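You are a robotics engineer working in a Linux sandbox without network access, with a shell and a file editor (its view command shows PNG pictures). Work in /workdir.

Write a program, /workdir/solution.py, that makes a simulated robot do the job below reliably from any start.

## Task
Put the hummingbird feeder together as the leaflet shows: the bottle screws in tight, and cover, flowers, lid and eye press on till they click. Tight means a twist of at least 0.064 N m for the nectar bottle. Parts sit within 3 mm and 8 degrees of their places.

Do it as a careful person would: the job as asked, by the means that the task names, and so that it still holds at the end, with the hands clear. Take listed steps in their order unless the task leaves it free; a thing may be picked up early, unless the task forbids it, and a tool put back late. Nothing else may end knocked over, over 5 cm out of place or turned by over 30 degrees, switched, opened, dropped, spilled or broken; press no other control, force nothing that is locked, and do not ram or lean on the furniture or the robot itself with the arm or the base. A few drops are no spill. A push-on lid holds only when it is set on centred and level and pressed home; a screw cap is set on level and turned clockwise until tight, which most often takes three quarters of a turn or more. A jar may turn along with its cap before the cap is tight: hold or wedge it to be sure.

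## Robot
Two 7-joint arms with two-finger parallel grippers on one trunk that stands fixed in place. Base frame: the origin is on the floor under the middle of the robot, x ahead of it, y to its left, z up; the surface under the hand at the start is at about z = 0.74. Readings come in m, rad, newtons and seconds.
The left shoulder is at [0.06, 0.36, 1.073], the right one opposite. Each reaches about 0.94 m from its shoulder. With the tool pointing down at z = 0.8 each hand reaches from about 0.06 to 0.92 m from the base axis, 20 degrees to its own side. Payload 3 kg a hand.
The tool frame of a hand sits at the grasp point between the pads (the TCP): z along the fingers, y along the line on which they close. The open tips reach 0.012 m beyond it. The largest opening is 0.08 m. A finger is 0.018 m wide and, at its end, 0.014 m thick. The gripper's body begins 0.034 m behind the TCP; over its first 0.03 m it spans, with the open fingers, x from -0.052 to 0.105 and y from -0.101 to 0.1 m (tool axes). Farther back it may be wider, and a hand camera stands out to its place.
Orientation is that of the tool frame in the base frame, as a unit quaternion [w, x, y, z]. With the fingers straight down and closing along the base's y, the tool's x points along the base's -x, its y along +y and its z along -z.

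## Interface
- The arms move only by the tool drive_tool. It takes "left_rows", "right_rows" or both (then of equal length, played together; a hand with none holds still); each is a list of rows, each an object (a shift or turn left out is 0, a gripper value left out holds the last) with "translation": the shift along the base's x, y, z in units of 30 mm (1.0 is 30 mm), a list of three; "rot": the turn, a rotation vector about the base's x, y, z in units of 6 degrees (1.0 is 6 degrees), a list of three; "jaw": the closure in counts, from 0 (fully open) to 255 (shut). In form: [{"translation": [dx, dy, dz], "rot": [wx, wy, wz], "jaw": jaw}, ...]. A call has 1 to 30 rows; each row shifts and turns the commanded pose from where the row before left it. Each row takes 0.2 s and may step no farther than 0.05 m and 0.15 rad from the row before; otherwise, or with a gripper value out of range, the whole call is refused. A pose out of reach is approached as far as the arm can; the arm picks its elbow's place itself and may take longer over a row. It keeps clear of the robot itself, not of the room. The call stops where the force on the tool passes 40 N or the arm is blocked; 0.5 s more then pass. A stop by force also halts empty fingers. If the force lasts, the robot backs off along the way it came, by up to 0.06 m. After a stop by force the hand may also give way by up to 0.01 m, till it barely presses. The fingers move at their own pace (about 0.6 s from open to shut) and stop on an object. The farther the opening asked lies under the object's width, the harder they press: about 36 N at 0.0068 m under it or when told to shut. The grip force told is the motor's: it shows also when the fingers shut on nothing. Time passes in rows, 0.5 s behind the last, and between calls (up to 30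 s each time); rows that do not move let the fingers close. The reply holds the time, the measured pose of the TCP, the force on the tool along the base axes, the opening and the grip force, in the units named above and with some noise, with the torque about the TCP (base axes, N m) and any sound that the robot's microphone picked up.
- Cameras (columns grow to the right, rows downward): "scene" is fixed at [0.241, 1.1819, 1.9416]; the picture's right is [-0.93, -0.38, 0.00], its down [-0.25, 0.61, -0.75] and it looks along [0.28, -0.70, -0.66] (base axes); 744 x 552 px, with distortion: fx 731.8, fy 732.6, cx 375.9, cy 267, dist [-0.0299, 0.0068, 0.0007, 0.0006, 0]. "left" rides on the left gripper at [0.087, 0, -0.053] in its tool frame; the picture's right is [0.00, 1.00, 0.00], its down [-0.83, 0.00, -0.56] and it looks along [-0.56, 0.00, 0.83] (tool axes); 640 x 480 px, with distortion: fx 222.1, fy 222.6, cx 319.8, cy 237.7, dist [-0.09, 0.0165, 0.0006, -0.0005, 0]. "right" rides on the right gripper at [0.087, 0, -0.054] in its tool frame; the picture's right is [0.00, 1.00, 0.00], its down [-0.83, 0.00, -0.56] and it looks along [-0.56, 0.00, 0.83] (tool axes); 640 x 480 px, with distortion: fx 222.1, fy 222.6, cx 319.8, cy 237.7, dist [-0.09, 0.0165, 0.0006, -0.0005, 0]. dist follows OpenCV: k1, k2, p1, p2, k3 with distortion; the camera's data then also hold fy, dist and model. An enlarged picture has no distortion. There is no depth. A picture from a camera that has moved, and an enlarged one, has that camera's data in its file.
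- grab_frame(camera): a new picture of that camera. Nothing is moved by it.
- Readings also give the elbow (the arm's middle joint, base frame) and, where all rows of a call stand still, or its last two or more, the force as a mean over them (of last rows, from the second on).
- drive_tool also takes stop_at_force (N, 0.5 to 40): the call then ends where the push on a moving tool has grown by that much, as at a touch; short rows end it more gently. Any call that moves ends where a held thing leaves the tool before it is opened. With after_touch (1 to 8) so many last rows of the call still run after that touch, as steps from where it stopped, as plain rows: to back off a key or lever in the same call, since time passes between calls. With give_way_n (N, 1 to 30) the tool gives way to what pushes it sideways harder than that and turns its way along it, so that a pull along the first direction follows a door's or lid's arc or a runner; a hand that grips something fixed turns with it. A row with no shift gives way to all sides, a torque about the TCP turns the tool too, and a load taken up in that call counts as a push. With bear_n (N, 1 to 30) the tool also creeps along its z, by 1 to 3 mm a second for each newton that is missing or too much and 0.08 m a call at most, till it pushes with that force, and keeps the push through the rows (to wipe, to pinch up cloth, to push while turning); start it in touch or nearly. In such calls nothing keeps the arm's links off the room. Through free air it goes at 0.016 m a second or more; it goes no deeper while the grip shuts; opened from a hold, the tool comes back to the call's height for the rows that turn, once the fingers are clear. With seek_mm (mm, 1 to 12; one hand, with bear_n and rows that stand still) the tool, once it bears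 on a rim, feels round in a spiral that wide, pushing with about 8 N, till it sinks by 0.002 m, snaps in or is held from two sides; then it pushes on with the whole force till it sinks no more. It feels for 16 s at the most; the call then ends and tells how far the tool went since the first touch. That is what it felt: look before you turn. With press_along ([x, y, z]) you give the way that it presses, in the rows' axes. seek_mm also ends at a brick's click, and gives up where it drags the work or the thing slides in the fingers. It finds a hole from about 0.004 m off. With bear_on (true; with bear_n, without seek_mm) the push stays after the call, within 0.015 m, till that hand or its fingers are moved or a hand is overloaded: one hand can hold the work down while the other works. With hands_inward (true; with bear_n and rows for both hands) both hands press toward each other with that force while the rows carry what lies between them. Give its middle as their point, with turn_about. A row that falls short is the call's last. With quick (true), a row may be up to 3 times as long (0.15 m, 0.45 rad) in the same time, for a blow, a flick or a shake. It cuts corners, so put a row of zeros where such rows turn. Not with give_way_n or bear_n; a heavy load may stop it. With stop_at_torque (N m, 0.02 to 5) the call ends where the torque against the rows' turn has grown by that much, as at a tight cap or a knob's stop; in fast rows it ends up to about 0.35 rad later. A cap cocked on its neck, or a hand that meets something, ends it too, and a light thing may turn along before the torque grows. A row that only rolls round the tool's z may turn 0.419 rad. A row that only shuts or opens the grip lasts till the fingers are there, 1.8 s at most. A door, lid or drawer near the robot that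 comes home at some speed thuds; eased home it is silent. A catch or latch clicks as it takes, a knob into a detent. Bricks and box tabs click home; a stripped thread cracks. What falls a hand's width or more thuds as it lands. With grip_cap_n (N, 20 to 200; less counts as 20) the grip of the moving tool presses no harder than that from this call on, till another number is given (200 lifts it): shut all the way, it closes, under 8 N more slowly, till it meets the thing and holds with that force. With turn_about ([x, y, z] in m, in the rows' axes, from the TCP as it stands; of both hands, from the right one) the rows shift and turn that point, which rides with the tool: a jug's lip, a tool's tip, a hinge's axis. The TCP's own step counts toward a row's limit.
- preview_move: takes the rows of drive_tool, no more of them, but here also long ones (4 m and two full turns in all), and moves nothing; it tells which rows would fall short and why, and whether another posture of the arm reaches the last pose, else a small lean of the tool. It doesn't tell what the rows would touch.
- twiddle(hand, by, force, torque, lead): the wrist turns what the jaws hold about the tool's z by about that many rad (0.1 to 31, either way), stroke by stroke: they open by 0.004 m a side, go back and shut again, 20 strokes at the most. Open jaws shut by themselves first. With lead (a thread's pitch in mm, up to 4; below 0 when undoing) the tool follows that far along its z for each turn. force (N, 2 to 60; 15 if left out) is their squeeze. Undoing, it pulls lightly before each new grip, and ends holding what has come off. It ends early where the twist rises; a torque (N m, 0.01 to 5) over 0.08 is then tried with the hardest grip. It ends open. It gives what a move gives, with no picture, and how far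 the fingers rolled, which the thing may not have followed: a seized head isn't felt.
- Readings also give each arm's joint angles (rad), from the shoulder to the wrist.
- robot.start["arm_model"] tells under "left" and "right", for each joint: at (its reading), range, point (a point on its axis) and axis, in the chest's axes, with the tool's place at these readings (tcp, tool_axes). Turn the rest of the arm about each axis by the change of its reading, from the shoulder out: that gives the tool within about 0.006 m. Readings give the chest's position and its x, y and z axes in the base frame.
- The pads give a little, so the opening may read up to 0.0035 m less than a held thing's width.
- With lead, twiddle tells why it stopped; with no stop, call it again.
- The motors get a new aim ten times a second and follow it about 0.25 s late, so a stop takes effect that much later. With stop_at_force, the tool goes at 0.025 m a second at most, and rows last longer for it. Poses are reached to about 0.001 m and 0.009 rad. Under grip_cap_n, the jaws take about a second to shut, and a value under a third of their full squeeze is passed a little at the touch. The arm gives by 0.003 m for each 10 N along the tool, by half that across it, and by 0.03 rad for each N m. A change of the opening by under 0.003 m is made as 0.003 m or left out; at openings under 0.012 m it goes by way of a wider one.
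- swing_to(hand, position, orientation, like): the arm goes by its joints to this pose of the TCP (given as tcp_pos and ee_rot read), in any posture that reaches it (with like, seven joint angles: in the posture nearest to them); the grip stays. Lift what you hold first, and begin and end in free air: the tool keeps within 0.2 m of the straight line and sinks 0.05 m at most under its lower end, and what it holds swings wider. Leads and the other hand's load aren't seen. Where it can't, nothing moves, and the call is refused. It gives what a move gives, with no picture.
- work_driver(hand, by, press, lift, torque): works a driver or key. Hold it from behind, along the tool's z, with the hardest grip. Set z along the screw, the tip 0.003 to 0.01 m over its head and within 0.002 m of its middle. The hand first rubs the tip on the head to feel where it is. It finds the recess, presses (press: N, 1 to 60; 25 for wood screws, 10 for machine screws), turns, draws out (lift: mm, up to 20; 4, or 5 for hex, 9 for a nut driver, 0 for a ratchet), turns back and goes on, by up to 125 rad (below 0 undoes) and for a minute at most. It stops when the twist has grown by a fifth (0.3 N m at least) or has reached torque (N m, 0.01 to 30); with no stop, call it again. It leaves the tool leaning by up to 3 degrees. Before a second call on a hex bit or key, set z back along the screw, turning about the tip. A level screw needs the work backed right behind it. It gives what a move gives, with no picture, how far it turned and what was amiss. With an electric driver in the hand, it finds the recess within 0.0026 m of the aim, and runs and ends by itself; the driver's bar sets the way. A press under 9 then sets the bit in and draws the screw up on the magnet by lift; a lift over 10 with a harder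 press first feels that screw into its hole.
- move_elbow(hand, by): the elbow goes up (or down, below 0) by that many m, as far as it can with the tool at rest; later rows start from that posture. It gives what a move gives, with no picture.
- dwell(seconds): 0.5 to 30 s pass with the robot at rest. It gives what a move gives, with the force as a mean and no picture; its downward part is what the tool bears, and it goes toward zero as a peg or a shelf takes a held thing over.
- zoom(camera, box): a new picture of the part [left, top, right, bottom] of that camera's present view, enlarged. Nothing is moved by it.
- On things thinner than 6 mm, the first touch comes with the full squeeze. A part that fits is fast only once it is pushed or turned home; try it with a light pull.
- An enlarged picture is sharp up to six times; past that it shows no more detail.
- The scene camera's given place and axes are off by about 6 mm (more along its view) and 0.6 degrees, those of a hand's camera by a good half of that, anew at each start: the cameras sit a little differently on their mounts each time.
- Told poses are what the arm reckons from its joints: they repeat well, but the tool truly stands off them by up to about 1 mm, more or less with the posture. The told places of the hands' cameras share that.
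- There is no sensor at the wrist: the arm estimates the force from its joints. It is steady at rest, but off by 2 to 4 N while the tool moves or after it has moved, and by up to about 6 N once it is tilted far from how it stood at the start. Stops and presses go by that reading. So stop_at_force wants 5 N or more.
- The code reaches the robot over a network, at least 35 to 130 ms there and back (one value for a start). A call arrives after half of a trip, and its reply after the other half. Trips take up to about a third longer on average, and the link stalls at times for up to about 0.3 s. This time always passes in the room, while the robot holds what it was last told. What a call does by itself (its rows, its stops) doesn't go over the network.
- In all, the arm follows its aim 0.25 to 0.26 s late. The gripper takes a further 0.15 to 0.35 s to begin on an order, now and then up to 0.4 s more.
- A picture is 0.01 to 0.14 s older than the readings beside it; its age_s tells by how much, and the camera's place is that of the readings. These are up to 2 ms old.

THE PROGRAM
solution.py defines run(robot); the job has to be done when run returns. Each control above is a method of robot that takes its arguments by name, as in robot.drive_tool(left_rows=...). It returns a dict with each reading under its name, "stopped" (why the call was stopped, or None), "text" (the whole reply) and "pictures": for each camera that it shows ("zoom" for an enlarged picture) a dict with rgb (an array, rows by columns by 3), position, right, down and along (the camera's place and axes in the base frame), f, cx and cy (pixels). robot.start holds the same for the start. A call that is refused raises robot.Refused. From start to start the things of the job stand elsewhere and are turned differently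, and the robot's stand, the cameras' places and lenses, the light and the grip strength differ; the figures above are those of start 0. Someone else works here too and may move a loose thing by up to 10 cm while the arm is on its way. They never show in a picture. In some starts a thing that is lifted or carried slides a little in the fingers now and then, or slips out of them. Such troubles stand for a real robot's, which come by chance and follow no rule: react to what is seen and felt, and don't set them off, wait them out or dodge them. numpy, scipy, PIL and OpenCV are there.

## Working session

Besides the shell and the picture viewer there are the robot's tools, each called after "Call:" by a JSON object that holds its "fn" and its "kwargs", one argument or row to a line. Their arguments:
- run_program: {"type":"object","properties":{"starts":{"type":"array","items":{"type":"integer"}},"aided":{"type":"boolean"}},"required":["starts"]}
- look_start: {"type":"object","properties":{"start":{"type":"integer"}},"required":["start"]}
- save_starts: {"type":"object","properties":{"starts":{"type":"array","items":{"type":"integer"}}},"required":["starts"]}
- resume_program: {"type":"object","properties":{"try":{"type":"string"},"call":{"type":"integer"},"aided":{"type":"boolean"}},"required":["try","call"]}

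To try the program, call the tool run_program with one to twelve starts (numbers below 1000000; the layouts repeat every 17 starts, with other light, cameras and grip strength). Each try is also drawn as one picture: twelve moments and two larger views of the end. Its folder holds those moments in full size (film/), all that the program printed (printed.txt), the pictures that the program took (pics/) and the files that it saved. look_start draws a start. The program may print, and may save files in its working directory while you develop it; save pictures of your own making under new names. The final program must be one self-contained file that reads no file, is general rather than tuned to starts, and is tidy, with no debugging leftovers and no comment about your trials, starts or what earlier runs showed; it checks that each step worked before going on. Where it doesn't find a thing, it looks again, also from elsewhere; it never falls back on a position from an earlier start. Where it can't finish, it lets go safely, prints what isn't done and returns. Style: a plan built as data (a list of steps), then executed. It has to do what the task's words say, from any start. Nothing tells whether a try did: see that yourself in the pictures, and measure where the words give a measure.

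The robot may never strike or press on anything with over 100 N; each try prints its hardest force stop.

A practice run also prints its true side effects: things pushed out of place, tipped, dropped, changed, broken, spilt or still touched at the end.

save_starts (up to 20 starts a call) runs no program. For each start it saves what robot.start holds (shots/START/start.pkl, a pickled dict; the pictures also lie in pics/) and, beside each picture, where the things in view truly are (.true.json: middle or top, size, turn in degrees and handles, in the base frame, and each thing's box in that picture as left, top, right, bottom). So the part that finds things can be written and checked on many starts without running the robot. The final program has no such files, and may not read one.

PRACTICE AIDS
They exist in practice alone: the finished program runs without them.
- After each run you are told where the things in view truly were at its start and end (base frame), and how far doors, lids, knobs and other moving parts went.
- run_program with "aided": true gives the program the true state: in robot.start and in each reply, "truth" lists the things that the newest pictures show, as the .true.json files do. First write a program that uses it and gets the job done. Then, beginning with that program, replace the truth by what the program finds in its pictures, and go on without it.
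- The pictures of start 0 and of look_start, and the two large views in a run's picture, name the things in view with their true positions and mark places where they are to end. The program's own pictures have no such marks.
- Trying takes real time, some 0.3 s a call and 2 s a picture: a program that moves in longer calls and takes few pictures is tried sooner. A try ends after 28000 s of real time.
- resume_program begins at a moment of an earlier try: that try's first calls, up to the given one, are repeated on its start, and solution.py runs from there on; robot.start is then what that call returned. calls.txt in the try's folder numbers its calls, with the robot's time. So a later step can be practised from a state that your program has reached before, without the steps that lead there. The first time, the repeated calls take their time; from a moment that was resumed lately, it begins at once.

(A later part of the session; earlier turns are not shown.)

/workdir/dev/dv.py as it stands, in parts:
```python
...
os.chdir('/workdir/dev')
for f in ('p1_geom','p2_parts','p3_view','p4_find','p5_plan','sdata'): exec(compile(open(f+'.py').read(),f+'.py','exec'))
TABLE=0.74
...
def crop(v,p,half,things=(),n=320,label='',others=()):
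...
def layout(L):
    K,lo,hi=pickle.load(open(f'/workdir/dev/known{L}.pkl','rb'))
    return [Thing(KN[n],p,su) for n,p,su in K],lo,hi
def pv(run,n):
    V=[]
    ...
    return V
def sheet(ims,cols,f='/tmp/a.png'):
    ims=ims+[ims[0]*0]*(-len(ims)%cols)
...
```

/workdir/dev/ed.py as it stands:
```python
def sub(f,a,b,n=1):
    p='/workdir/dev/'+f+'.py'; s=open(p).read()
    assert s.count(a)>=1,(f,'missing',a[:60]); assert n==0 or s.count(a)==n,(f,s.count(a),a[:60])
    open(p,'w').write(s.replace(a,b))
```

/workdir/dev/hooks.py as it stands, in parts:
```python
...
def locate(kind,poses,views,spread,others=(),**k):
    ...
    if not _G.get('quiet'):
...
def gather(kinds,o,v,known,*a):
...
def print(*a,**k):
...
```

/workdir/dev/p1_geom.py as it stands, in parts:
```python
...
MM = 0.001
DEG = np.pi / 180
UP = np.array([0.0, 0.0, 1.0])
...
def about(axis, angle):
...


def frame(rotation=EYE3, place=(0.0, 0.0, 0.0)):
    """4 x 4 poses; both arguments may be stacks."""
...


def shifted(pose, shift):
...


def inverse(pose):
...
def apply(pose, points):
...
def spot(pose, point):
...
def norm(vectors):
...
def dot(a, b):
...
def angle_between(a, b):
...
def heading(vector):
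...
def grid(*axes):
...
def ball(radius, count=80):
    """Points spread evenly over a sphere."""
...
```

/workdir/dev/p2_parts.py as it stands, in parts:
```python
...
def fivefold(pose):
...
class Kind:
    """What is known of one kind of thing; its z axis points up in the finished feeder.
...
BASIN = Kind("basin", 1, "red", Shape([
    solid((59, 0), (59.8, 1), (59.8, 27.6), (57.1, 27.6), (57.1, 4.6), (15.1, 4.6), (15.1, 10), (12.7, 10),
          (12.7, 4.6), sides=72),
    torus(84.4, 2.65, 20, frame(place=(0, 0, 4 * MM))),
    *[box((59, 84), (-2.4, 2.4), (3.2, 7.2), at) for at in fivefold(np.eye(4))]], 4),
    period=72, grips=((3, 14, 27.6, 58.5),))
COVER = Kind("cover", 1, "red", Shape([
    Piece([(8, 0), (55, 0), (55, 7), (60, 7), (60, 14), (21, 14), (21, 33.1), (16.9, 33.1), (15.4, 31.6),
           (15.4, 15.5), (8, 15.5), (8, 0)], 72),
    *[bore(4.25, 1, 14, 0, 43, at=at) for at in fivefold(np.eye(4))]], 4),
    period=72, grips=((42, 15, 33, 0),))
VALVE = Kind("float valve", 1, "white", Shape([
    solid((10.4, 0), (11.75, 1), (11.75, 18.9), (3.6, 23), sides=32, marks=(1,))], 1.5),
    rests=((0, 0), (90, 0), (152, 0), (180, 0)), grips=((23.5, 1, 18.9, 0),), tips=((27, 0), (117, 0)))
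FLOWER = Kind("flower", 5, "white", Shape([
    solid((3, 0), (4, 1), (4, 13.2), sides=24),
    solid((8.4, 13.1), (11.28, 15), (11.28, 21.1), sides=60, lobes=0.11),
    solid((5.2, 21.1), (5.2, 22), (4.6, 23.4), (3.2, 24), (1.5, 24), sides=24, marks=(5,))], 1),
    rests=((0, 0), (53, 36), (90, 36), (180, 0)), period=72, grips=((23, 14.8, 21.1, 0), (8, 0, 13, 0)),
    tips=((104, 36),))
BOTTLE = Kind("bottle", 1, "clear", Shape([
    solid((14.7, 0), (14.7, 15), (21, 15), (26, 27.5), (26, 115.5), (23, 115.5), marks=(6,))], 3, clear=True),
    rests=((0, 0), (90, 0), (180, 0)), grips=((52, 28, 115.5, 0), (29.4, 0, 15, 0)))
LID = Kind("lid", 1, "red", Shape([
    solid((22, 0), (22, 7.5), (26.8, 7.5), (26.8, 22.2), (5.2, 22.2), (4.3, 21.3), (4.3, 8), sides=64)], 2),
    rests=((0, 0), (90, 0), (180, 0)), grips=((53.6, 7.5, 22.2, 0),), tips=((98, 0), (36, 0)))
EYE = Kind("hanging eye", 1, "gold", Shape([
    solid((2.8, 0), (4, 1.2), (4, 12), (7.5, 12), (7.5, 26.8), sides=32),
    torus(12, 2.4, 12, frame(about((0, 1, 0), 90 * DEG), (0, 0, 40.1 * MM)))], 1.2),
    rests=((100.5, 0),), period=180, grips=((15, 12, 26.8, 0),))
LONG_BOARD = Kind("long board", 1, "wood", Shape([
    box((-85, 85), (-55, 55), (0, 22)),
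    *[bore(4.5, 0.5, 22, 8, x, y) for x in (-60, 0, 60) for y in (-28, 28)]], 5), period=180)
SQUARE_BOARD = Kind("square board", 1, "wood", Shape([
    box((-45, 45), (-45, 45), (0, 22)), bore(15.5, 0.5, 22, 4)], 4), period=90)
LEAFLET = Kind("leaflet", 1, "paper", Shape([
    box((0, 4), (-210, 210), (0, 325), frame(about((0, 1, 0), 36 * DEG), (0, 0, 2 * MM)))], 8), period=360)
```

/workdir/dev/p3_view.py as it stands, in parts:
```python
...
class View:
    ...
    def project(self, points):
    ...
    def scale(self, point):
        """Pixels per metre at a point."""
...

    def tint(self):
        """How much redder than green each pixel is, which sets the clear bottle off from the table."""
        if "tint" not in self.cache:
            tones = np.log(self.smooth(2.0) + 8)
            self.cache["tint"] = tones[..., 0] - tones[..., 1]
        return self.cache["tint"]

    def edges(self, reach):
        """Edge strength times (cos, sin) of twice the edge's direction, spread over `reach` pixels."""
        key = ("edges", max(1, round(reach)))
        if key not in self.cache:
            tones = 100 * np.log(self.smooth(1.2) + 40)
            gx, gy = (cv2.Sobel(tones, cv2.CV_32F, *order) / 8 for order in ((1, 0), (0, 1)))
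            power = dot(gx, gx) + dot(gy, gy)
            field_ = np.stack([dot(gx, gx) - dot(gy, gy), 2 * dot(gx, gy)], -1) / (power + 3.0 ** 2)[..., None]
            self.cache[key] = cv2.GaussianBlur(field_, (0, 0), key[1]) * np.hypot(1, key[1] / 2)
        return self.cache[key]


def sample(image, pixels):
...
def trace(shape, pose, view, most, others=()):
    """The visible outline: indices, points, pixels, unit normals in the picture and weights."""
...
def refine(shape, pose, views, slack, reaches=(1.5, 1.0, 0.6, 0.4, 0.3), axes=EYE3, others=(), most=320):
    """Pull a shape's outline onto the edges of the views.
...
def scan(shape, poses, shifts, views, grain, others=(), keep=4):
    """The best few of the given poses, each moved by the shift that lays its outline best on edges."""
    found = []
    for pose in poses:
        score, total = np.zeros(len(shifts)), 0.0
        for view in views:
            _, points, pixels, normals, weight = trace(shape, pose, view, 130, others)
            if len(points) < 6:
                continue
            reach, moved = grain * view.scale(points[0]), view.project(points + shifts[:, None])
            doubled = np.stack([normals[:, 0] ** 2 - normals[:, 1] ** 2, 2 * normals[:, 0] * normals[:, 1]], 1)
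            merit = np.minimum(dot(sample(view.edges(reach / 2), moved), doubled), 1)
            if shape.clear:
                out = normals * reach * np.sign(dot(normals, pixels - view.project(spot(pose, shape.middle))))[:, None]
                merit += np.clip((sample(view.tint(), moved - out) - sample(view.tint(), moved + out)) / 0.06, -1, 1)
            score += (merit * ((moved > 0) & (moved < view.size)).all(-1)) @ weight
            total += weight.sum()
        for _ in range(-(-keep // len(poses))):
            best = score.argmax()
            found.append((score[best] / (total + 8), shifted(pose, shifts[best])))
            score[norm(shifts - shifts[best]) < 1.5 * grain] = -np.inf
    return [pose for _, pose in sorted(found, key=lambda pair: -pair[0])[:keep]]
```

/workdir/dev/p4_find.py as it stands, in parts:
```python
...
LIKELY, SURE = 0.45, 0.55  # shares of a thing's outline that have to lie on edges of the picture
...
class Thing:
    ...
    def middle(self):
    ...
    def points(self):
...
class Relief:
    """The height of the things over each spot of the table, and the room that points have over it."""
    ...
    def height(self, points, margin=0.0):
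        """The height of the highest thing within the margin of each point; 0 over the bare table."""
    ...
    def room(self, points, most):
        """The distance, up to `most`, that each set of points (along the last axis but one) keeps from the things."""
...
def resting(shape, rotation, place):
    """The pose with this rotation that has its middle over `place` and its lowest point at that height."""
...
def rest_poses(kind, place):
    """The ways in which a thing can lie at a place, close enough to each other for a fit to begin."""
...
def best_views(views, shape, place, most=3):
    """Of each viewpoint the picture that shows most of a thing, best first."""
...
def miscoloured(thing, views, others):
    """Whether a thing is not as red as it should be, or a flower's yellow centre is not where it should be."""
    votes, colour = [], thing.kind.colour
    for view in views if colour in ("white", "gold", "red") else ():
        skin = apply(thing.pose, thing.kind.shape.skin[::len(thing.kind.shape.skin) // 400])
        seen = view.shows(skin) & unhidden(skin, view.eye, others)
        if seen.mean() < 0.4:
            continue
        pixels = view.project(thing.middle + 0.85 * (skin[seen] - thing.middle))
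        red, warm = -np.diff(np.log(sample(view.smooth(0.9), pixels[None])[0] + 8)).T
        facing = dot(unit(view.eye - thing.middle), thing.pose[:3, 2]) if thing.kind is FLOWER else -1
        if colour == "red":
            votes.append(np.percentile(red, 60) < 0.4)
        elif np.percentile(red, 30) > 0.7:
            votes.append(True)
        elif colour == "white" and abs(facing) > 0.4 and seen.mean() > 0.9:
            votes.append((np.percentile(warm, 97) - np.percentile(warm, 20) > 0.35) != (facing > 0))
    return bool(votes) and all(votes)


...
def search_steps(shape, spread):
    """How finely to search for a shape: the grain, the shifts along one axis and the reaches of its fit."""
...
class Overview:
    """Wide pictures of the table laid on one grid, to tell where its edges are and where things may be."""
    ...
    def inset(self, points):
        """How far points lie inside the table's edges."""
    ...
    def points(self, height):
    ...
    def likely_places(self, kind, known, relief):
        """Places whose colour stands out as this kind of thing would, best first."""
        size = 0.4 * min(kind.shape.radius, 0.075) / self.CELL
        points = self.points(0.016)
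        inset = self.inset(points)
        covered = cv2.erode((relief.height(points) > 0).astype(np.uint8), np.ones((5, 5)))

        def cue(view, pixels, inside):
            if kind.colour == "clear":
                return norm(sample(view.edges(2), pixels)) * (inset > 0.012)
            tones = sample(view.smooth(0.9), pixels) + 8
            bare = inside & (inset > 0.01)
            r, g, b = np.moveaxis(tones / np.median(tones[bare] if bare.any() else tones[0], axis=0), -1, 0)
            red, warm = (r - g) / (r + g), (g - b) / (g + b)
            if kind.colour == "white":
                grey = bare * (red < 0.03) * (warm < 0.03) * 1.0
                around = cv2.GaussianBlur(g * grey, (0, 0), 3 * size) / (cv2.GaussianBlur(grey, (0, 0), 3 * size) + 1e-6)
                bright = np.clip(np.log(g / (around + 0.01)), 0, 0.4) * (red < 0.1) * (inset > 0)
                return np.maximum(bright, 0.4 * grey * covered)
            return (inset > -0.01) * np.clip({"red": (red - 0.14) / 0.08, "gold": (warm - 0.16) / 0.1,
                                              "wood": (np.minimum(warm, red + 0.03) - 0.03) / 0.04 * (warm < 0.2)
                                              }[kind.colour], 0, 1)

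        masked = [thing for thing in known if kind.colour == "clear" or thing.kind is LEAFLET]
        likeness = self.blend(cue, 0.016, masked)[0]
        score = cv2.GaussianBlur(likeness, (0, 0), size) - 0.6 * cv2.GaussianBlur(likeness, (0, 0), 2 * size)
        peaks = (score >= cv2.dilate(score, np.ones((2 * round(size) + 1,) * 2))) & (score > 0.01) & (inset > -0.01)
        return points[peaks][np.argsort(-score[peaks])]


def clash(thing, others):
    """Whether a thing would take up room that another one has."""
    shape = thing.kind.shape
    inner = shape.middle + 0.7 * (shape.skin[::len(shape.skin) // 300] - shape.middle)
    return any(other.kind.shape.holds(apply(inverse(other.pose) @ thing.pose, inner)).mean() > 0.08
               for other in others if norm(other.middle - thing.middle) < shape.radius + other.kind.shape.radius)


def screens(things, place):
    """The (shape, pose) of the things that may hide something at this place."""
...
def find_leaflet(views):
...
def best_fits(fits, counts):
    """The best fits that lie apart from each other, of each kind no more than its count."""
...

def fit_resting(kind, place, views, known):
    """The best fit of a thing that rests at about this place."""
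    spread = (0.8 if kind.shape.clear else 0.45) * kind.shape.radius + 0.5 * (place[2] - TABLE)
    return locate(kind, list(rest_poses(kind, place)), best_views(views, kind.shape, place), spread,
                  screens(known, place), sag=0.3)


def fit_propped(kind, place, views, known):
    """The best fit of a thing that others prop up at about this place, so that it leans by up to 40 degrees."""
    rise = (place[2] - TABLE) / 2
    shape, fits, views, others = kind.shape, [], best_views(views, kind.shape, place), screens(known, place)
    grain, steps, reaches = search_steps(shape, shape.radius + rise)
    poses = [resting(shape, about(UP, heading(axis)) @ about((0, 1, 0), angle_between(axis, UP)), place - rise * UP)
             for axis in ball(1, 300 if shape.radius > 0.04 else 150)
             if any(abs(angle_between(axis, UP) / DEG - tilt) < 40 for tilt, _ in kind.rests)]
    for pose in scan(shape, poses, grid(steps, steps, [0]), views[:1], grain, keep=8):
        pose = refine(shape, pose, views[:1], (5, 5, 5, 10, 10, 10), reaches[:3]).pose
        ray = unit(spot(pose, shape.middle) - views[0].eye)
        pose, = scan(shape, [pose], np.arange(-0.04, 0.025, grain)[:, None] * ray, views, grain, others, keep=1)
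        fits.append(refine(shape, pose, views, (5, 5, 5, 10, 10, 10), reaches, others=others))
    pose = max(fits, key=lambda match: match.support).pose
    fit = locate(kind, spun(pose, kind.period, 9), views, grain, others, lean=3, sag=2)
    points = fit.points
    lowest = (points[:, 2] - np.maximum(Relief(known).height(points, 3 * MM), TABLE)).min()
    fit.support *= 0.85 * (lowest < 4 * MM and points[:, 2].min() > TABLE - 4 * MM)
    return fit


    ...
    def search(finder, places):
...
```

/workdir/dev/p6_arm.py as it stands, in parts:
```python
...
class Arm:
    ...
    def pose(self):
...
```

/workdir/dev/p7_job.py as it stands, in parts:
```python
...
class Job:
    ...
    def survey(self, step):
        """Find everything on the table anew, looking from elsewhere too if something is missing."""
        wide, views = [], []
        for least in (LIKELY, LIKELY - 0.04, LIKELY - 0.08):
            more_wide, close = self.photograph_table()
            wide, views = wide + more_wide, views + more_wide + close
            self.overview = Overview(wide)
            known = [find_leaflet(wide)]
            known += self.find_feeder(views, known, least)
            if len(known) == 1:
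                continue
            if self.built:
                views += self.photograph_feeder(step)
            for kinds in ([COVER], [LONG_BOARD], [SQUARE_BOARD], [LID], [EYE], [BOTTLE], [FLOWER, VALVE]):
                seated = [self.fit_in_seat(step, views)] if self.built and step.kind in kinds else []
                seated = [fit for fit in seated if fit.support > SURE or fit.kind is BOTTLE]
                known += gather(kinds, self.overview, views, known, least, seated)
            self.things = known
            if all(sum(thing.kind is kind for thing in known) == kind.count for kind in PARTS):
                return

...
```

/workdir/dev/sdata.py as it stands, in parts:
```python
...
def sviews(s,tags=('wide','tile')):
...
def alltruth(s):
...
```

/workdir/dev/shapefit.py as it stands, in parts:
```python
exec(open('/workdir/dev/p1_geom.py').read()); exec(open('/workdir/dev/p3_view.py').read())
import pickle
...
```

View /tmp/a.png

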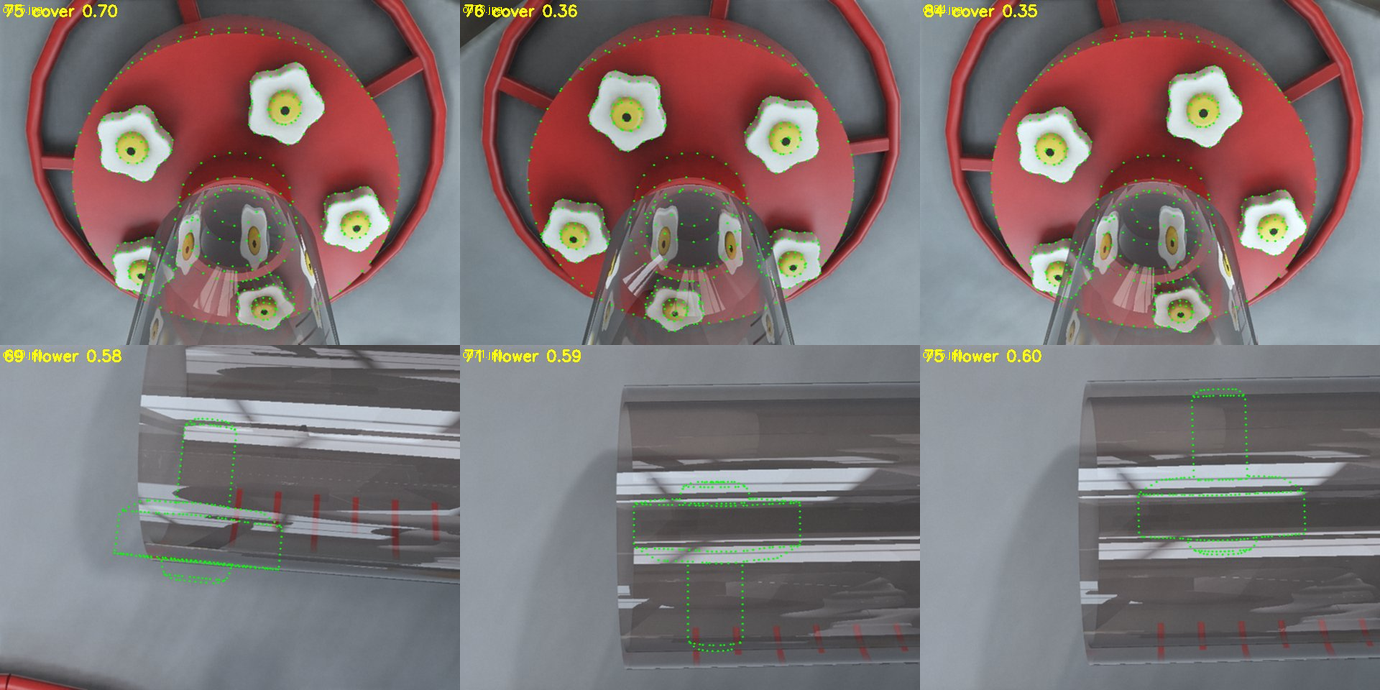

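```bash
cd /workdir; ./lg 030_start63 755 1100 150; echo; ./lg 030_start54 240 440 170 | grep -vE "locate cover|settle"
```

```text
[ 757.2]    feel short=0.8 (-0.7 -0.2 0.4) F (-0.7 0.0 -2.7)
[ 759.0]    hold (104.3 0.0 41.2) gap 0.0511
[ 761.9]    DEV DROP bottle (0.690 0.021 0.832)
[ 763.0] ## setback: the bottle slipped out of the fingers
[ 766.4] survey
[ 820.0]    missing 1 ['bottle']
[ 899.2]    missing 1 ['bottle']
[ 980.4]   found [('basin', '(0.760 0.323)', 0, 0.78), ('bottle', '(0.759 0.323)', 2, 0.38)]
[ 980.4]   truth [('(0.785 -0.004 0.786)', 80)]
[1013.2]    #79 locate cover n=13 sup=0.82 d=(-0.6 -0.1 0.3) at=(0.7590 0.3234 0.7769) tilt=0.1 yaw=-156
[1023.4]    feel short=0.5 (0.4 0.3 -0.2) F (1.2 -2.2 1.9)
[1027.4] ## setback: the fingers did not get the bottle
[1030.9] survey
[1072.0]    missing 1 ['bottle']

[ 243.7]    feel short=0.6 (-0.3 -0.0 0.5) F (-0.8 -0.7 -0.5)
[ 244.9]    hold (-0.4 0.0 27.7) gap 0.0227
[ 247.9]    DEV DROP flower (0.678 -0.005 0.841)
[ 249.1] ## setback: the flower slipped out of the fingers
[ 252.4] survey
[ 287.4]   found [('basin', '(0.680 -0.039)', 0, 0.76), ('flower', '(0.591 -0.300)', 0, 0.91), ('flower', '(0.559 -0.100)', 0, 0.9), ('flower', '(0.756 -0.416)', 0, 0.88)
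[ 287.4]   truth [('(0.592 -0.300 0.752)', 0), ('(0.560 -0.100 0.752)', 0), ('(0.757 -0.416 0.752)', 0), ('(0.653 -0.005 0.776)', 0), ('(0.635 -0.163 0.752)', 0)]
[ 321.8] take flower at (0.559 -0.100 0.753) tilt 0 left score 8.9 tilts (0 -0) w=0.023 goal (0.704 -0.003 0.763) 0
[ 327.6]    #22 locate flower n=1 sup=0.85 d=(0.5 0.9 -0.2) at=(0.5600 -0.0990 0.7518) tilt=0.1 yaw=39
[ 327.6]    #23 locate flower n=58 sup=0.86 d=(12.5 0.9 -11.1) at=(0.5600 -0.0990 0.7518) tilt=0.1 yaw=39
[ 335.4]    feel short=1.2 (-1.1 0.4 -0.2) F (1.0 -1.3 -1.4)
[ 337.4]    hold (0.2 -0.0 26.6) gap 0.0225
[ 340.1]    #24 held sup=0.79 d=(-0.4 0.1 -0.4) rot=(-0.2 -0.5 0.4)
[ 345.4]    feel short=1.2 (-0.0 -0.9 0.8) F (0.1 0.8 0.0)
[ 357.5]    feel short=1.1 (0.1 -0.8 0.7) F (0.2 2.2 0.2)
[ 359.1]    ! drive_tool left  heard snap p (0.7042 -0.0035 0.7995) F (-0.7 4.2 7.0) gap 0.0
[ 360.0]    push 3N/2@0.4 7N/4@99.5 1N/2@99.6 clicked True
[ 360.9]    #28 locate flower n=9 sup=0.86 d=(-0.5 0.3 -0.6) at=(0.7036 -0.0019 0.7752) tilt=0.3 yaw=58
[ 360.9] ## done: press flower 1 into the cover
[ 369.8] take flower at (0.635 -0.163 0.752) tilt 0 right score 8.8 tilts (0 0) w=0.023 goal (0.654 -0.004 0.764) 0
[ 374.0]    #29 locate flower n=1 sup=0.80 d=(0.6 -0.8 -0.8) at=(0.6351 -0.1633 0.7512) tilt=0.2 yaw=17
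[ 374.0]    #30 locate flower n=58 sup=0.80 d=(12.6 -0.8 -11.6) at=(0.6351 -0.1633 0.7512) tilt=0.1 yaw=17
[ 379.5]    feel short=0.5 (0.4 0.1 -0.2) F (-0.6 0.0 3.6)
[ 380.7]    hold (0.4 -0.0 26.8) gap 0.0225
[ 383.2]    #31 held sup=0.79 d=(-0.2 -0.2 -0.2) rot=(-0.6 -0.8 0.0)
[ 385.5]    ! drive_tool right  heard snap p (0.6541 -0.0039 0.8113) F (-6.4 -2.4 18.0) gap 0.0225
[ 387.4]    ! drive_tool right the force on the tool passed its limit at 47  heard None p (0.6552 -0.0037 0.8086) F (-2.9 -0.2 7.0) gap 0.0227
[ 388.8]    ! drive_tool right the force on the tool changed by as much as w heard None p (0.6551 -0.0037 0.8086) F (-2.2 0.0 4.0) gap 0.0227
[ 390.4]    ! drive_tool right the force on the tool changed by as much as w heard None p (0.6549 -0.0037 0.8086) F (-2.4 0.3 4.1) gap 0.0227
[ 390.4]    feel short=18.8 (2.0 1.5 18.6) F (-2.4 0.3 4.1)
[ 391.2]    #33 held sup=0.78 d=(-0.0 0.1 -4.5) rot=(-0.5 -0.6 1.0)
[ 393.5]    #35 held sup=0.80 d=(0.1 -0.0 -0.0) rot=(0.1 0.1 0.1)
[ 397.4]    ! drive_tool right the force on the tool passed its limit at 53  heard None p (0.6571 -0.0036 0.8083) F (-2.8 -0.3 7.4) gap 0.0225
[ 398.7]    ! drive_tool right the force on the tool changed by as much as w heard None p (0.6570 -0.0037 0.8084) F (-1.8 0.8 4.3) gap 0.0225
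[ 400.4]    ! drive_tool right the force on the tool changed by as much as w heard None p (0.6568 -0.0037 0.8084) F (-1.5 0.6 2.6) gap 0.0225
[ 400.4]    feel short=23.5 (2.4 1.2 23.3) F (-1.5 0.6 2.6)
[ 401.3]    #37 held sup=0.79 d=(-0.0 -0.1 -0.1) rot=(0.2 0.1 0.4)
[ 403.8]    ! drive_tool right the force on the tool passed its limit at 50  heard None p (0.6550 -0.0041 0.8083) F (-2.0 0.7 3.0) gap 0.0225
[ 406.5]    ! drive_tool right the force on the tool passed its limit at 44  heard None p (0.6587 -0.0025 0.8081) F (-2.4 -0.2 7.6) gap 0.0225
[ 408.2]    ! drive_tool right the force on the tool changed by as much as w heard None p (0.6586 -0.0025 0.8081) F (-1.1 0.9 3.8) gap 0.0225
[ 408.2]    feel short=23.3 (2.6 1.6 23.1) F (-1.1 0.9 3.8)
[ 409.1]    #39 held sup=0.78 d=(-0.0 0.1 0.0) rot=(0.1 -0.1 -0.1)
[ 413.3]    ! drive_tool right the force on the tool passed its limit at 50  heard None p (0.6613 -0.0011 0.8086) F (-3.3 0.2 5.8) gap 0.0225
[ 414.6]    ! drive_tool right the force on the tool changed by as much as w heard None p (0.6613 -0.0011 0.8086) F (-2.0 0.4 3.3) gap 0.0223
[ 416.2]    ! drive_tool right the force on the tool changed by as much as w heard None p (0.6611 -0.0011 0.8087) F (-2.5 -0.1 1.6) gap 0.0223
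[ 416.2]    feel short=23.6 (2.5 1.5 23.4) F (-2.5 -0.1 1.6)
[ 420.5]    feel short=0.5 (0.1 0.0 0.5) F (-1.8 -0.1 2.5)
[ 425.0] ## setback: the flower does not go in
[ 427.9] survey
```

```bash
cd /workdir/dev; cat > k3.py <<'EOF'
exec(open('/workdir/dev/dv.py').read())
ims=[]
for run,n,p,h in (('030_start62',903,(.609,.016,.756),.05),('030_start63',905,(.785,-.004,.786),.1)):
    V=pv(run,n); p=np.array(p)
    for v in best_views(V,FLOWER.shape if h<.1 else BOTTLE.shape,p): ims.append(crop(v,p,h,n=400))
    while len(ims)%3: ims.append(ims[0]*0)
sheet(ims,3)
EOF
ls /workdir/runs/030_start63/v9*; python k3.py
```

```text
/workdir/runs/030_start63/v901.pkl
/workdir/runs/030_start63/v902.pkl
/workdir/runs/030_start63/v903.pkl
/workdir/runs/030_start63/v904.pkl
/workdir/runs/030_start63/v905.pkl
/workdir/runs/030_start63/v906.pkl
/workdir/runs/030_start63/v907.pkl
/workdir/runs/030_start63/v908.pkl
/workdir/runs/030_start63/v909.pkl
/workdir/runs/030_start63/v910.pkl
/workdir/runs/030_start63/v911.pkl
/workdir/runs/030_start63/v912.pkl
/workdir/runs/030_start63/v913.pkl
```

View /tmp/a.png

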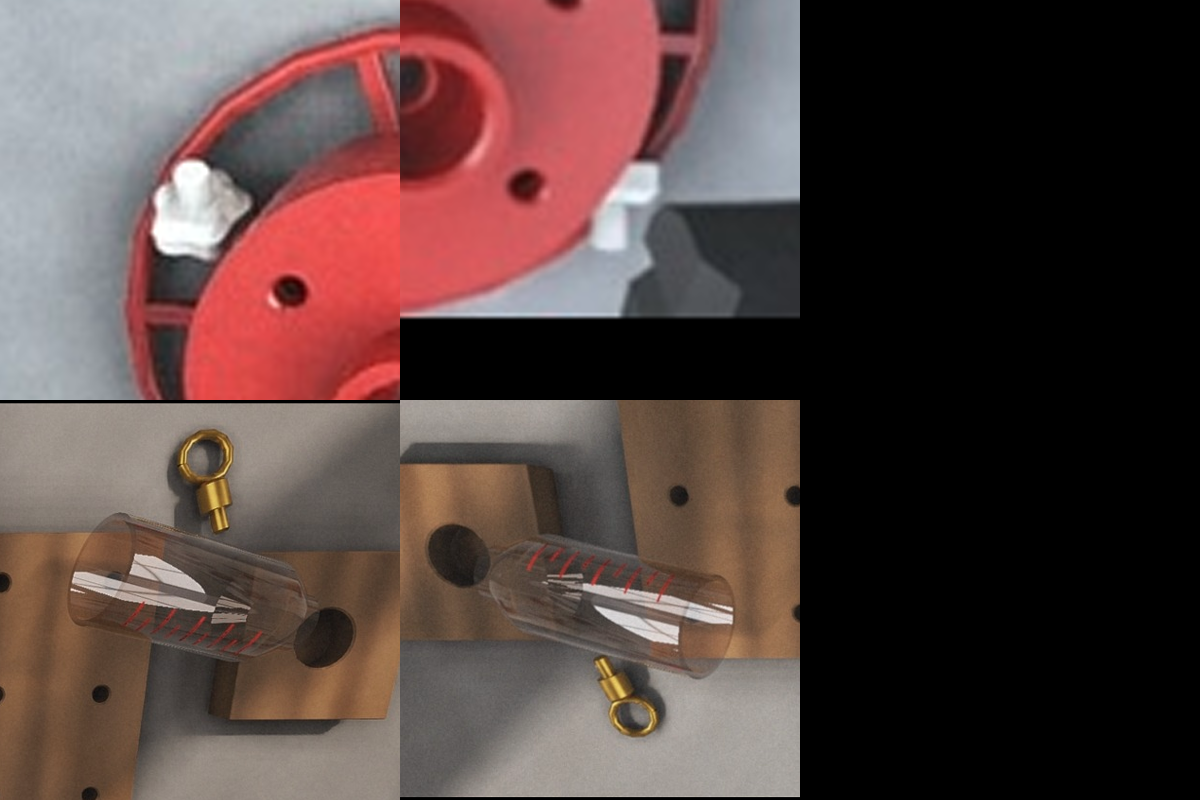

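```bash
cd /workdir; grep -E "found" runs/030_start54/log.txt | sed -n '3,4p' | cut -c1-420;  grep -E "found" runs/030_start62/log.txt | sed -n '3p' | cut -c1-420; cd dev; cat > k3.py <<'EOF'
exec(open('/workdir/dev/dv.py').read())
def base(run,n,cover=True):
    V=pv(run,n); W=[v for v in V if v.fit==0]; O=Overview(W)
    known=[find_leaflet(W)]; known+=gather([BASIN],O,V,known,LIKELY); b=known[1]
    if cover:
        known.append(Thing(VALVE,b.pose@frame(place=(0,0,.0046)))); known.append(Thing(COVER,b.pose@frame(about(UP,36*DEG),(0,0,.02))))
    for kinds in ([LONG_BOARD],[SQUARE_BOARD],[LID],[EYE]): known+=gather(kinds,O,V,known,LIKELY)
    return V,O,known
if __name__=='__main__':
  for run,n,p in (('030_start62',903,(.609,.016,.756)),('030_start54',903,(.653,-.005,.776))):
    V,O,known=base(run,n); p=np.array(p); known+=gather([BOTTLE],O,V,known,LIKELY)
    rel=Relief(known); P=O.likely_places(FLOWER,known,rel)[:20]; P[:,2]=np.maximum(rel.height(P),TABLE)
    print(run,[(i,(P[i]-p).round(3)) for i in np.argsort(norm((P-p)[:,:2]))[:3]],len(P))
    q=P[np.argmin(norm((P-p)[:,:2]))]
    for f in (fit_resting,fit_propped):
        t=f(FLOWER,q,V,known); print('  ',f.__name__,f'{t.support:.2f}',((t.middle-p)*1000).round(),f'{np.degrees(t.tilt):.0f}',clash(t,known))
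EOF
python k3.py
```

```text
[ 287.4]   found [('basin', '(0.680 -0.039)', 0, 0.76), ('flower', '(0.591 -0.300)', 0, 0.91), ('flower', '(0.559 -0.100)', 0, 0.9), ('flower', '(0.756 -0.416)', 0, 0.88), ('flower', '(0.635 -0.163)', 0, 0.87), ('flower', '(0.954 -0.170)', 53, 0.56)]
[ 474.7]   found [('basin', '(0.689 -0.034)', 0, 0.76), ('flower', '(0.713 0.002)', 0, 0.9), ('flower', '(0.756 -0.416)', 0, 0.9), ('flower', '(0.591 -0.300)', 0, 0.84), ('flower', '(0.670 -0.143)', 90, 0.76), ('flower', '(0.661 -0.001)', 1, 0.74)]
[ 311.9]   found [('basin', '(0.667 -0.028)', 0, 0.83), ('flower', '(0.877 -0.330)', 0, 0.91), ('flower', '(0.550 -0.246)', 0, 0.87), ('flower', '(0.669 -0.422)', 0, 0.82), ('flower', '(0.762 -0.282)', 180, 0.71), ('flower', '(0.885 -0.226)', 58, 0.61)]
030_start62 [(np.int64(8), array([-0.004, -0.001, -0.016])), (np.int64(17), array([ 0.051, -0.244,  0.006])), (np.int64(14), array([ 0.081, -0.239,  0.006]))] 20
   fit_resting 0.62 [-6. -7. -4.] 180 False
   fit_propped 0.69 [-1. -0. -0.] 119 False
030_start54 [(np.int64(11), array([-0.008, -0.013, -0.002])), (np.int64(19), array([-0.01 ,  0.022, -0.036])), (np.int64(5), array([-0.095, -0.093, -0.036]))] 20
   fit_resting 0.67 [-0. -2.  7.] 50 False
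   fit_propped 0.74 [ 0. -1. -0.] 2 False
```

```bash
cd /workdir/dev; cat > /tmp/e.py <<'EOF'
from ed import sub
s=open('/workdir/dev/p4_find.py').read()
a=s.index('    points = fit.points\n    lowest')
new='''    ground = footing(known)
    rests = (fit.points[:, 2] - np.maximum(ground.height(fit.points, 3 * MM), TABLE)).min() < 4 * MM
    touches = ground.room(fit.points, 4.5 * MM) < 4.5 * MM
    fit.support *= (0.95 if touches else 0.85) * (rests and fit.points[:, 2].min() > TABLE - 4 * MM)
    return fit


def gather(kinds, overview, views, known, least, guesses=()):
    """The things of these kinds, all of one colour, that are not among the known ones.

    They are the best fits with the `least` support or more, of those on the table and the guesses.
    """
    def plausible(fit):
        return fit.support > least and overview.inset(fit.middle) > -0.005 and not clash(fit, known)

    def beyond_doubt(fit):
        return fit.support > {"white": 0.72, "red": 0.68}.get(fit.kind.colour, SURE) + 0.1 * (fit in guesses)

    missing = {kind: kind.count - sum(thing.kind is kind for thing in known) for kind in kinds}
    kinds, count = [kind for kind in kinds if missing[kind]], sum(missing.values())
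    if not count:
        return []
    ground, fits, doubtful = footing(known), [guess for guess in guesses if guess.support > least], 0
    places = [np.array([*place[:2], max(ground.height(place), TABLE)])
              for place in overview.likely_places(kinds[0], known, ground)
              if all(norm((thing.middle - place)[:2]) > 0.012 for thing in known if thing.kind in kinds)]
    for place in places[:10 + 2 * count]:
        if sum(map(beyond_doubt, best_fits(fits, missing))) == count:
            break
        here = list(filter(plausible, (fit_resting(kind, place, views, known) for kind in kinds)))
        if kinds[0].grips and doubtful < 6 and not any(map(beyond_doubt, here)):
            here += filter(plausible, (fit_propped(kind, place, views, known) for kind in kinds))
            doubtful += 1
        fits += here
    for view in views:
        view.cache.clear()
    return best_fits(fits, missing)
'''
open('/workdir/dev/p4_find.py','w').write(s[:a]+new)
sub('p4_find','''def fit_resting(''','''def footing(things):
    """The relief of those things on which another one can come to lie."""
    return Relief([thing for thing in things if thing.kind not in (BOTTLE, LEAFLET)])


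def fit_resting(''')
sub('p4_find','''masked = [thing for thing in known if kind.colour == "clear" or thing.kind is LEAFLET]''',
'''masked = [thing for thing in known if thing.kind in (LEAFLET, BOTTLE) or kind is BOTTLE and thing.kind.grips]''')
sub('p4_find','np.percentile(red, 60) < 0.4','np.percentile(red, 85) < 0.4')
sub('p4_find','''    """Whether a thing would take up room that another one has."""
    shape = thing.kind.shape
''','''    """Whether a thing would take up room that another one has, or be behind the leaflet."""
    shape = thing.kind.shape
    for leaflet in (other for other in others if other.kind is LEAFLET):
        x, y, z = apply(inverse(leaflet.pose), thing.points).T
        if ((x > z * np.tan(LEAFLET_LEAN) + 8 * MM) & (np.abs(y) < 0.2)).any():
            return True
''')
sub('p2_parts','LEAFLET = Kind(','LEAFLET_LEAN = 36 * DEG\nLEAFLET = Kind(')
sub('p2_parts','about((0, 1, 0), 36 * DEG), (0, 0, 2 * MM)','about((0, 1, 0), LEAFLET_LEAN), (0, 0, 2 * MM)')
sub('p7_job','if fit.support > SURE or fit.kind is BOTTLE]','if fit.support > (LIKELY if fit.kind is BOTTLE else SURE)]')
EOF
PYTHONPATH=. python /tmp/e.py; cat > k4.py <<'EOF'
__name__='x'
exec(open('/workdir/dev/k3.py').read())
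for run,n,p in (('030_start62',903,(.609,.016,.756)),('030_start54',903,(.653,-.005,.776)),('030_start63',905,(.785,-.004,.786)),('030_start63',906,(.785,-.004,.786)),('030_start63',907,(.785,-.004,.786)),('030_start53',904,(0,0,0))):
    V,O,known=base(run,n); p=np.array(p); t0=time.time()
    if n>903:
        b=known[3]; known+=[Thing(FLOWER,b.pose@s) for s in fivefold(frame(place=(.043,0,.003)))]
        P=O.likely_places(BOTTLE,known,footing(known)); print('  rank',[(int(i),(P[i]-p).round(3)[:2]) for i in np.argsort(norm((P-p)[:,:2]))[:2]])
    new=gather([BOTTLE],O,V,known,LIKELY-.08); known+=new
    new+=gather([FLOWER,VALVE],O,V,known,LIKELY)
    print(run,n,[(t.kind.name[:3],f'{t.support:.2f}',*((t.middle-p)*1000).round().astype(int).tolist(),round(np.degrees(t.tilt))) for t in new],f'{time.time()-t0:.0f}s',flush=True)
EOF
python k4.py
```

```text
030_start62 903 [('bot', '0.69', 301, -230, 10, 90), ('flo', '0.91', 268, -346, -4, 0), ('flo', '0.86', -59, -262, -4, 0), ('flo', '0.82', 60, -438, -4, 0), ('flo', '0.77', -1, 0, 0, 119), ('flo', '0.71', 153, -298, -4, 180)] 57s
030_start54 903 [('bot', '0.63', 255, -236, -10, 90), ('flo', '0.91', -94, -95, -24, 0), ('flo', '0.91', -62, -295, -24, 0), ('flo', '0.87', 103, -411, -24, 0), ('flo', '0.86', -18, -158, -24, 0), ('flo', '0.83', 0, 0, 0, 2)] 42s
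  rank [(0, array([-0.01 ,  0.011])), (1, array([ 0.063, -0.064]))]
030_start63 905 [] 46s
  rank [(2, array([-0.02 ,  0.001])), (1, array([ 0.068, -0.064]))]
030_start63 906 [('bot', '0.42', 63, 20, 10, 23)] 32s
  rank [(0, array([-0.022,  0.016])), (2, array([ 0.055, -0.064]))]
030_start63 907 [] 35s
  rank [(7, array([0.583, 0.005])), (11, array([0.563, 0.262]))]
030_start53 904 [] 32s
```

```bash
cd /workdir/dev; cat > k5.py <<'EOF'
__name__='x'
exec(open('/workdir/dev/k3.py').read())
ims=[]
for n in (905,906,907):
    V,O,known=base('030_start63',n); p=np.array((.785,-.004,.786)); bv=best_views(V,BOTTLE.shape,p)
    best=None
    for yaw in range(0,360,10):
        R=about(UP,yaw*DEG)@about((0,1,0),80*DEG); pose=frame(R,p-R@BOTTLE.shape.middle)
        m=refine(BOTTLE.shape,pose,bv,(1,1,1,5,5,5),(3,2,1,.6,.4),others=screens(known,p))
        if best is None or m.support>best.support: best=m
    t=Thing(BOTTLE,best.pose); print(n,f'{best.support:.2f}',(t.middle-p).round(4),np.degrees(t.tilt),clash(t,known),len(bv))
    P=O.likely_places(BOTTLE,known,footing(known)); q=P[np.argmin(norm((P-p)[:,:2]))]; q[2]=max(footing(known).height(q),TABLE)
    f=fit_propped(BOTTLE,q,V,known); print('   ',q,f'{f.support:.2f}',(f.middle-p).round(3),np.degrees(f.tilt))
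    ims+=[crop(bv[0],p,.09,[t],n=400),crop(bv[0],p,.09,[f],n=400)]
sheet(ims,3)
EOF
python k5.py
```

```text
905 0.55 [-0.0001  0.0008 -0.0015] 80.27493249843587 False 2
    [0.775     0.0075    0.7616595] 0.31 [-0.057 -0.058  0.012] 70.45519159499455
906 0.60 [-0.      0.0006 -0.0003] 79.55511741840449 False 2
    [ 0.765      -0.0025      0.76183063] 0.49 [-0.056  0.022 -0.012] 76.30148980970723
907 0.61 [ 0.      0.0009 -0.0016] 80.5215827526597 False 2
    [0.7625     0.0125     0.76181108] 0.00 [-0.034 -0.026 -0.037] 99.26278659440537
```

View /tmp/a.png

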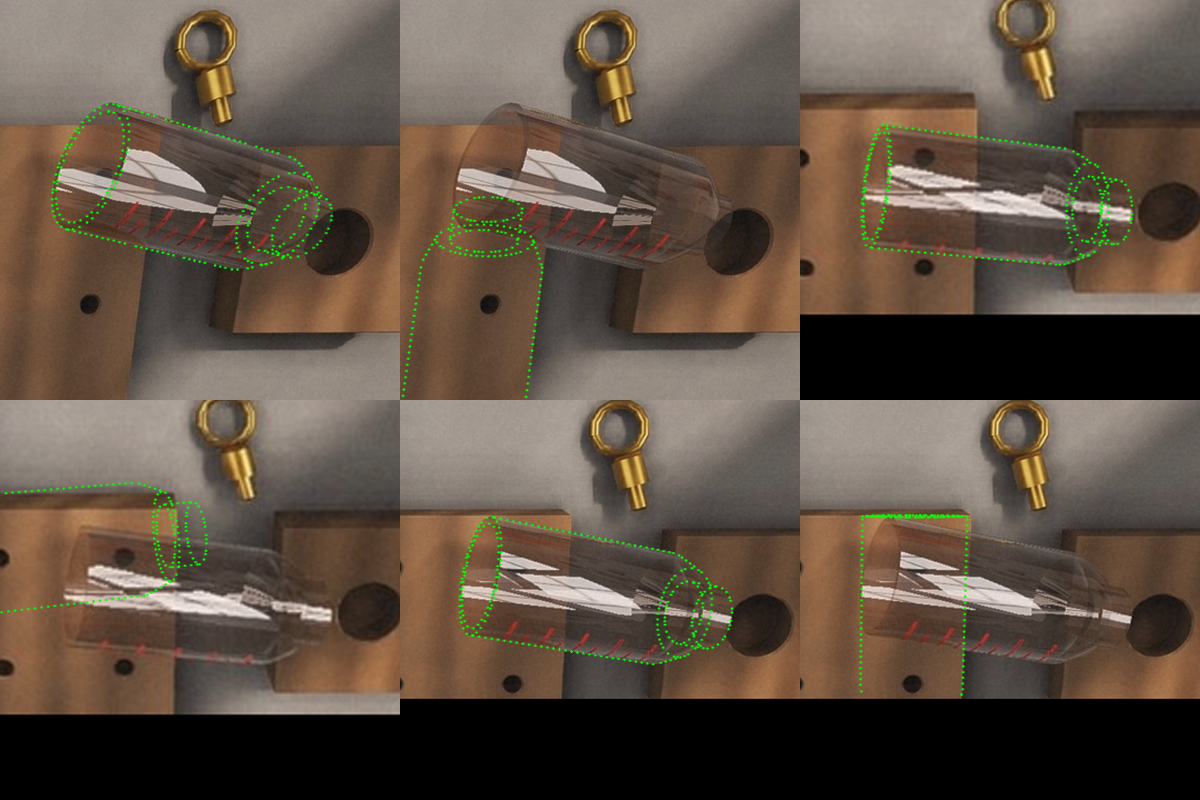

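```bash
cd /workdir/dev; cat > k5.py <<'EOF'
__name__='x'
exec(open('/workdir/dev/k3.py').read())
def scan2(shape, poses, shifts, views, grain, others=(), keep=4, tint=1, core=0):
    found = []
    for pose in poses:
        score, total = np.zeros(len(shifts)), 0.0
        for view in views:
            _, points, pixels, normals, weight = trace(shape, pose, view, 130, others)
            if len(points) < 6: continue
            reach, moved = grain * view.scale(points[0]), view.project(points + shifts[:, None])
            doubled = np.stack([normals[:, 0] ** 2 - normals[:, 1] ** 2, 2 * normals[:, 0] * normals[:, 1]], 1)
            merit = np.minimum(dot(sample(view.edges(reach / 2), moved), doubled), 1)
            if tint:
                out = normals * reach * np.sign(dot(normals, pixels - view.project(spot(pose, shape.middle))))[:, None]
                merit += np.clip((sample(view.tint(), moved - out) - sample(view.tint(), moved + out)) / 0.06, -1, 1)
            if core:
                mid=view.project(spot(pose, shape.middle)+shifts[:,None])
                merit += core*np.minimum(norm(sample(view.edges(reach), (moved+mid)/2)),1)
            score += (merit * ((moved > 0) & (moved < view.size)).all(-1)) @ weight
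            total += weight.sum()
        best = score.argmax(); found.append((score[best] / (total + 8), shifted(pose, shifts[best])))
    return sorted(found, key=lambda pair: -pair[0])
for n in (905,906,907):
    V,O,known=base('030_start63',n); p=np.array((.785,-.004,.786)); kind=BOTTLE; shape=kind.shape
    P=O.likely_places(BOTTLE,known,footing(known)); place=P[np.argmin(norm((P-p)[:,:2]))]; place[2]=max(footing(known).height(place),TABLE)
    views=best_views(V,shape,place); rise=(place[2]-TABLE)/2
    poses = [resting(shape, about(UP, heading(axis)) @ about((0, 1, 0), angle_between(axis, UP)), place - rise * UP) for axis in ball(1, 300) if any(abs(angle_between(axis, UP) / DEG - tilt) < 40 for tilt, _ in kind.rests)]
    best=max((refine(shape,frame(R,p-R@shape.middle),views,(1,1,1,5,5,5),(3,2,1,.6,.4)) for R in about(UP,np.arange(36)*10*DEG)@about((0,1,0),80*DEG)),key=lambda m:m.support).pose
    for spread in (.07,.035):
      grain,steps,reaches=search_steps(shape,spread); out=[]
      for tint,core in ((1,0),(0,0),(0,1),(0,2),(1,2)):
        F=scan2(shape,poses,grid(steps,steps,[0]),views[:1],grain,tint=tint,core=core)
        ok=[i for i,(s,q) in enumerate(F) if norm(views[0].project(spot(q,shape.middle))-views[0].project(p))/views[0].scale(p)<.012 and angle_between(q[:3,2],best[:3,2])<25*DEG]
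        out.append(((tint,core),ok[:3]))
      print(n,spread,out)
EOF
python k5.py
```

```text
905 0.07 [((1, 0), [25, 91]), ((0, 0), [5, 18, 59]), ((0, 1), [0, 2, 6]), ((0, 2), [0, 1, 3]), ((1, 2), [0, 1, 5])]
905 0.035 [((1, 0), [4, 8, 15]), ((0, 0), [0, 2, 13]), ((0, 1), [0, 1, 3]), ((0, 2), [0, 1, 3]), ((1, 2), [0, 1, 3])]
906 0.07 [((1, 0), []), ((0, 0), []), ((0, 1), [26, 55, 62]), ((0, 2), [14, 30, 98]), ((1, 2), [195])]
906 0.035 [((1, 0), []), ((0, 0), []), ((0, 1), [22, 43, 60]), ((0, 2), [14, 30, 81]), ((1, 2), [109])]
907 0.07 [((1, 0), []), ((0, 0), []), ((0, 1), [3, 48, 62]), ((0, 2), [2, 32, 36]), ((1, 2), [26, 46, 84])]
907 0.035 [((1, 0), [109, 130]), ((0, 0), [8, 23]), ((0, 1), [4, 14, 61]), ((0, 2), [31, 34, 38]), ((1, 2), [15, 33, 35])]
```

```bash
cd /workdir/dev; cp p3_view.py bak/p3_tint.py; cat > /tmp/e.py <<'EOF'
from ed import sub
s=open('/workdir/dev/p3_view.py').read()
a=s.index('    def tint(self)'); b=s.index('    def edges(self')
s=s[:a]+s[b:]
a=s.index('            if shape.clear:\n                out ='); b=s.index('            score += (merit')
s=s[:a]+'''            if shape.clear:  # its outline is faint, but it is full of reflections
                inside = (moved + view.project(spot(pose, shape.middle) + shifts[:, None])) / 2
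                merit += 2 * np.minimum(norm(sample(view.edges(reach), inside)), 1)
'''+s[b:]
s=s.replace('''            _, points, pixels, normals, weight = trace(shape, pose, view, 130, others)''','''            _, points, _, normals, weight = trace(shape, pose, view, 130, others)''')
open('/workdir/dev/p3_view.py','w').write(s)
sub('p4_find','views[:1], grain, keep=8)','views[:1], grain, keep=24 if shape.clear else 8)')
EOF
PYTHONPATH=. python /tmp/e.py; cat > k6.py <<'EOF'
__name__='x'
exec(open('/workdir/dev/k3.py').read())
import re
if sys.argv[1]=='a':
  for s in sorted(SRUNS):
    V=sviews(s); T=alltruth(s); t0=time.time(); K,lo,hi=layout(s%17)
    O=Overview([v for v in V if v.tag=='wide']); known=[k for k in K if k.kind not in (BOTTLE,FLOWER,VALVE)]; b=[k for k in K if k.kind is BOTTLE][0]
    r=gather([BOTTLE],O,V,known,LIKELY); P=O.likely_places(BOTTLE,known,footing(known))
    print(s,f'old {b.support:.2f} rank',np.argmin(norm((P-b.middle)[:,:2])),[(f'{t.support:.2f}',round(norm(t.middle-b.middle)*1000),round(np.degrees(angle_between(t.pose[:3,2],b.pose[:3,2])))) for t in r],f'{time.time()-t0:.0f}s',flush=True)
else:
  for n in (905,906,907):
    V,O,known=base('030_start63',n); p=np.array((.785,-.004,.786)); t0=time.time()
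    print(n,[(f'{t.support:.2f}',round(norm(t.middle-p)*1000),round(np.degrees(t.tilt))) for t in gather([BOTTLE],O,V,known,LIKELY)],f'{time.time()-t0:.0f}s',flush=True)
  out=[]
  for f in sorted(glob.glob('/workdir/runs/0[23][0-9]_start*/log.txt')):
    run=f.split('/')[-2]
    for l in open(f):
        m=re.search(r'#(\d+) locate bottle n=68 sup=(\S+)',l)
        if m:
            try: V=pv(run,int(m[1]))
            except Exception: continue
            b=Thing(BOTTLE,V[0].fit); p=np.array([*b.middle[:2]+.004,TABLE])
            t=locate(BOTTLE,list(rest_poses(BOTTLE,p)),V,.012)
            out.append(f'{m[2]}>{t.support:.2f}'+('' if norm(t.middle-b.middle)<.002 and angle_between(t.pose[:3,2],b.pose[:3,2])<.05 else f'!{run}'))
  print(*out)
EOF
python k6.py a > /tmp/a.txt 2>&1 & python k6.py b > /tmp/b.txt 2>&1; wait; cat /tmp/a.txt /tmp/b.txt
```

```text
0 old 0.76 rank 0 [('0.76', 0, 0)] 2s
1 old 0.69 rank 0 [] 47s
19 old 0.78 rank 0 [('0.52', 15, 179)] 50s
20 old 0.75 rank 0 [('0.75', 0, 0)] 2s
21 old 0.61 rank 0 [] 52s
22 old 0.77 rank 0 [('0.76', 0, 0)] 2s
23 old 0.70 rank 0 [('0.69', 0, 0)] 1s
24 old 0.62 rank 1 [('0.62', 0, 0)] 2s
25 old 0.74 rank 1 [('0.75', 0, 0)] 9s
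26 old 0.72 rank 0 [('0.71', 0, 0)] 2s
27 old 0.66 rank 0 [('0.66', 0, 0)] 2s
28 old 0.60 rank 0 [('0.54', 94, 91)] 46s
29 old 0.74 rank 0 [('0.75', 0, 0)] 2s
30 old 0.66 rank 0 [('0.58', 1, 0)] 7s
31 old 0.61 rank 0 [('0.60', 0, 0)] 2s
32 old 0.70 rank 0 [('0.71', 0, 0)] 1s
33 old 0.68 rank 0 [('0.67', 0, 0)] 2s
905 [('0.53', 1, 80)] 62s
906 [('0.50', 35, 128)] 41s
907 [('0.47', 3, 89)] 47s
0.68>0.68 0.64>0.74 0.68>0.76 0.62>0.46!023_start38 0.45>0.65 0.67>0.68 0.58>0.68 0.58>0.71 0.64>0.78 0.46>0.63 0.67>0.67 0.60>0.62 0.61>0.69 0.62>0.74 0.67>0.70 0.56>0.63 0.56>0.54 0.55>0.44!025_start35 0.63>0.32!025_start35 0.65>0.75 0.68>0.75 0.65>0.40!025_start38 0.32>0.19!025_start39 0.36>0.19!025_start39 0.38>0.16!025_start39 0.37>0.18!025_start39 0.62>0.71 0.55>0.19!028_start39 0.62>0.63 0.61>0.59 0.71>0.70 0.73>0.70 0.71>0.70 0.63>0.62 0.61>0.24!028_start64 0.66>0.41!028_start64 0.62>0.61 0.76>0.76 0.50>0.52 0.70>0.71 0.67>0.34!030_start57 0.65>0.65 0.62>0.63 0.67>0.65 0.56>0.57
```

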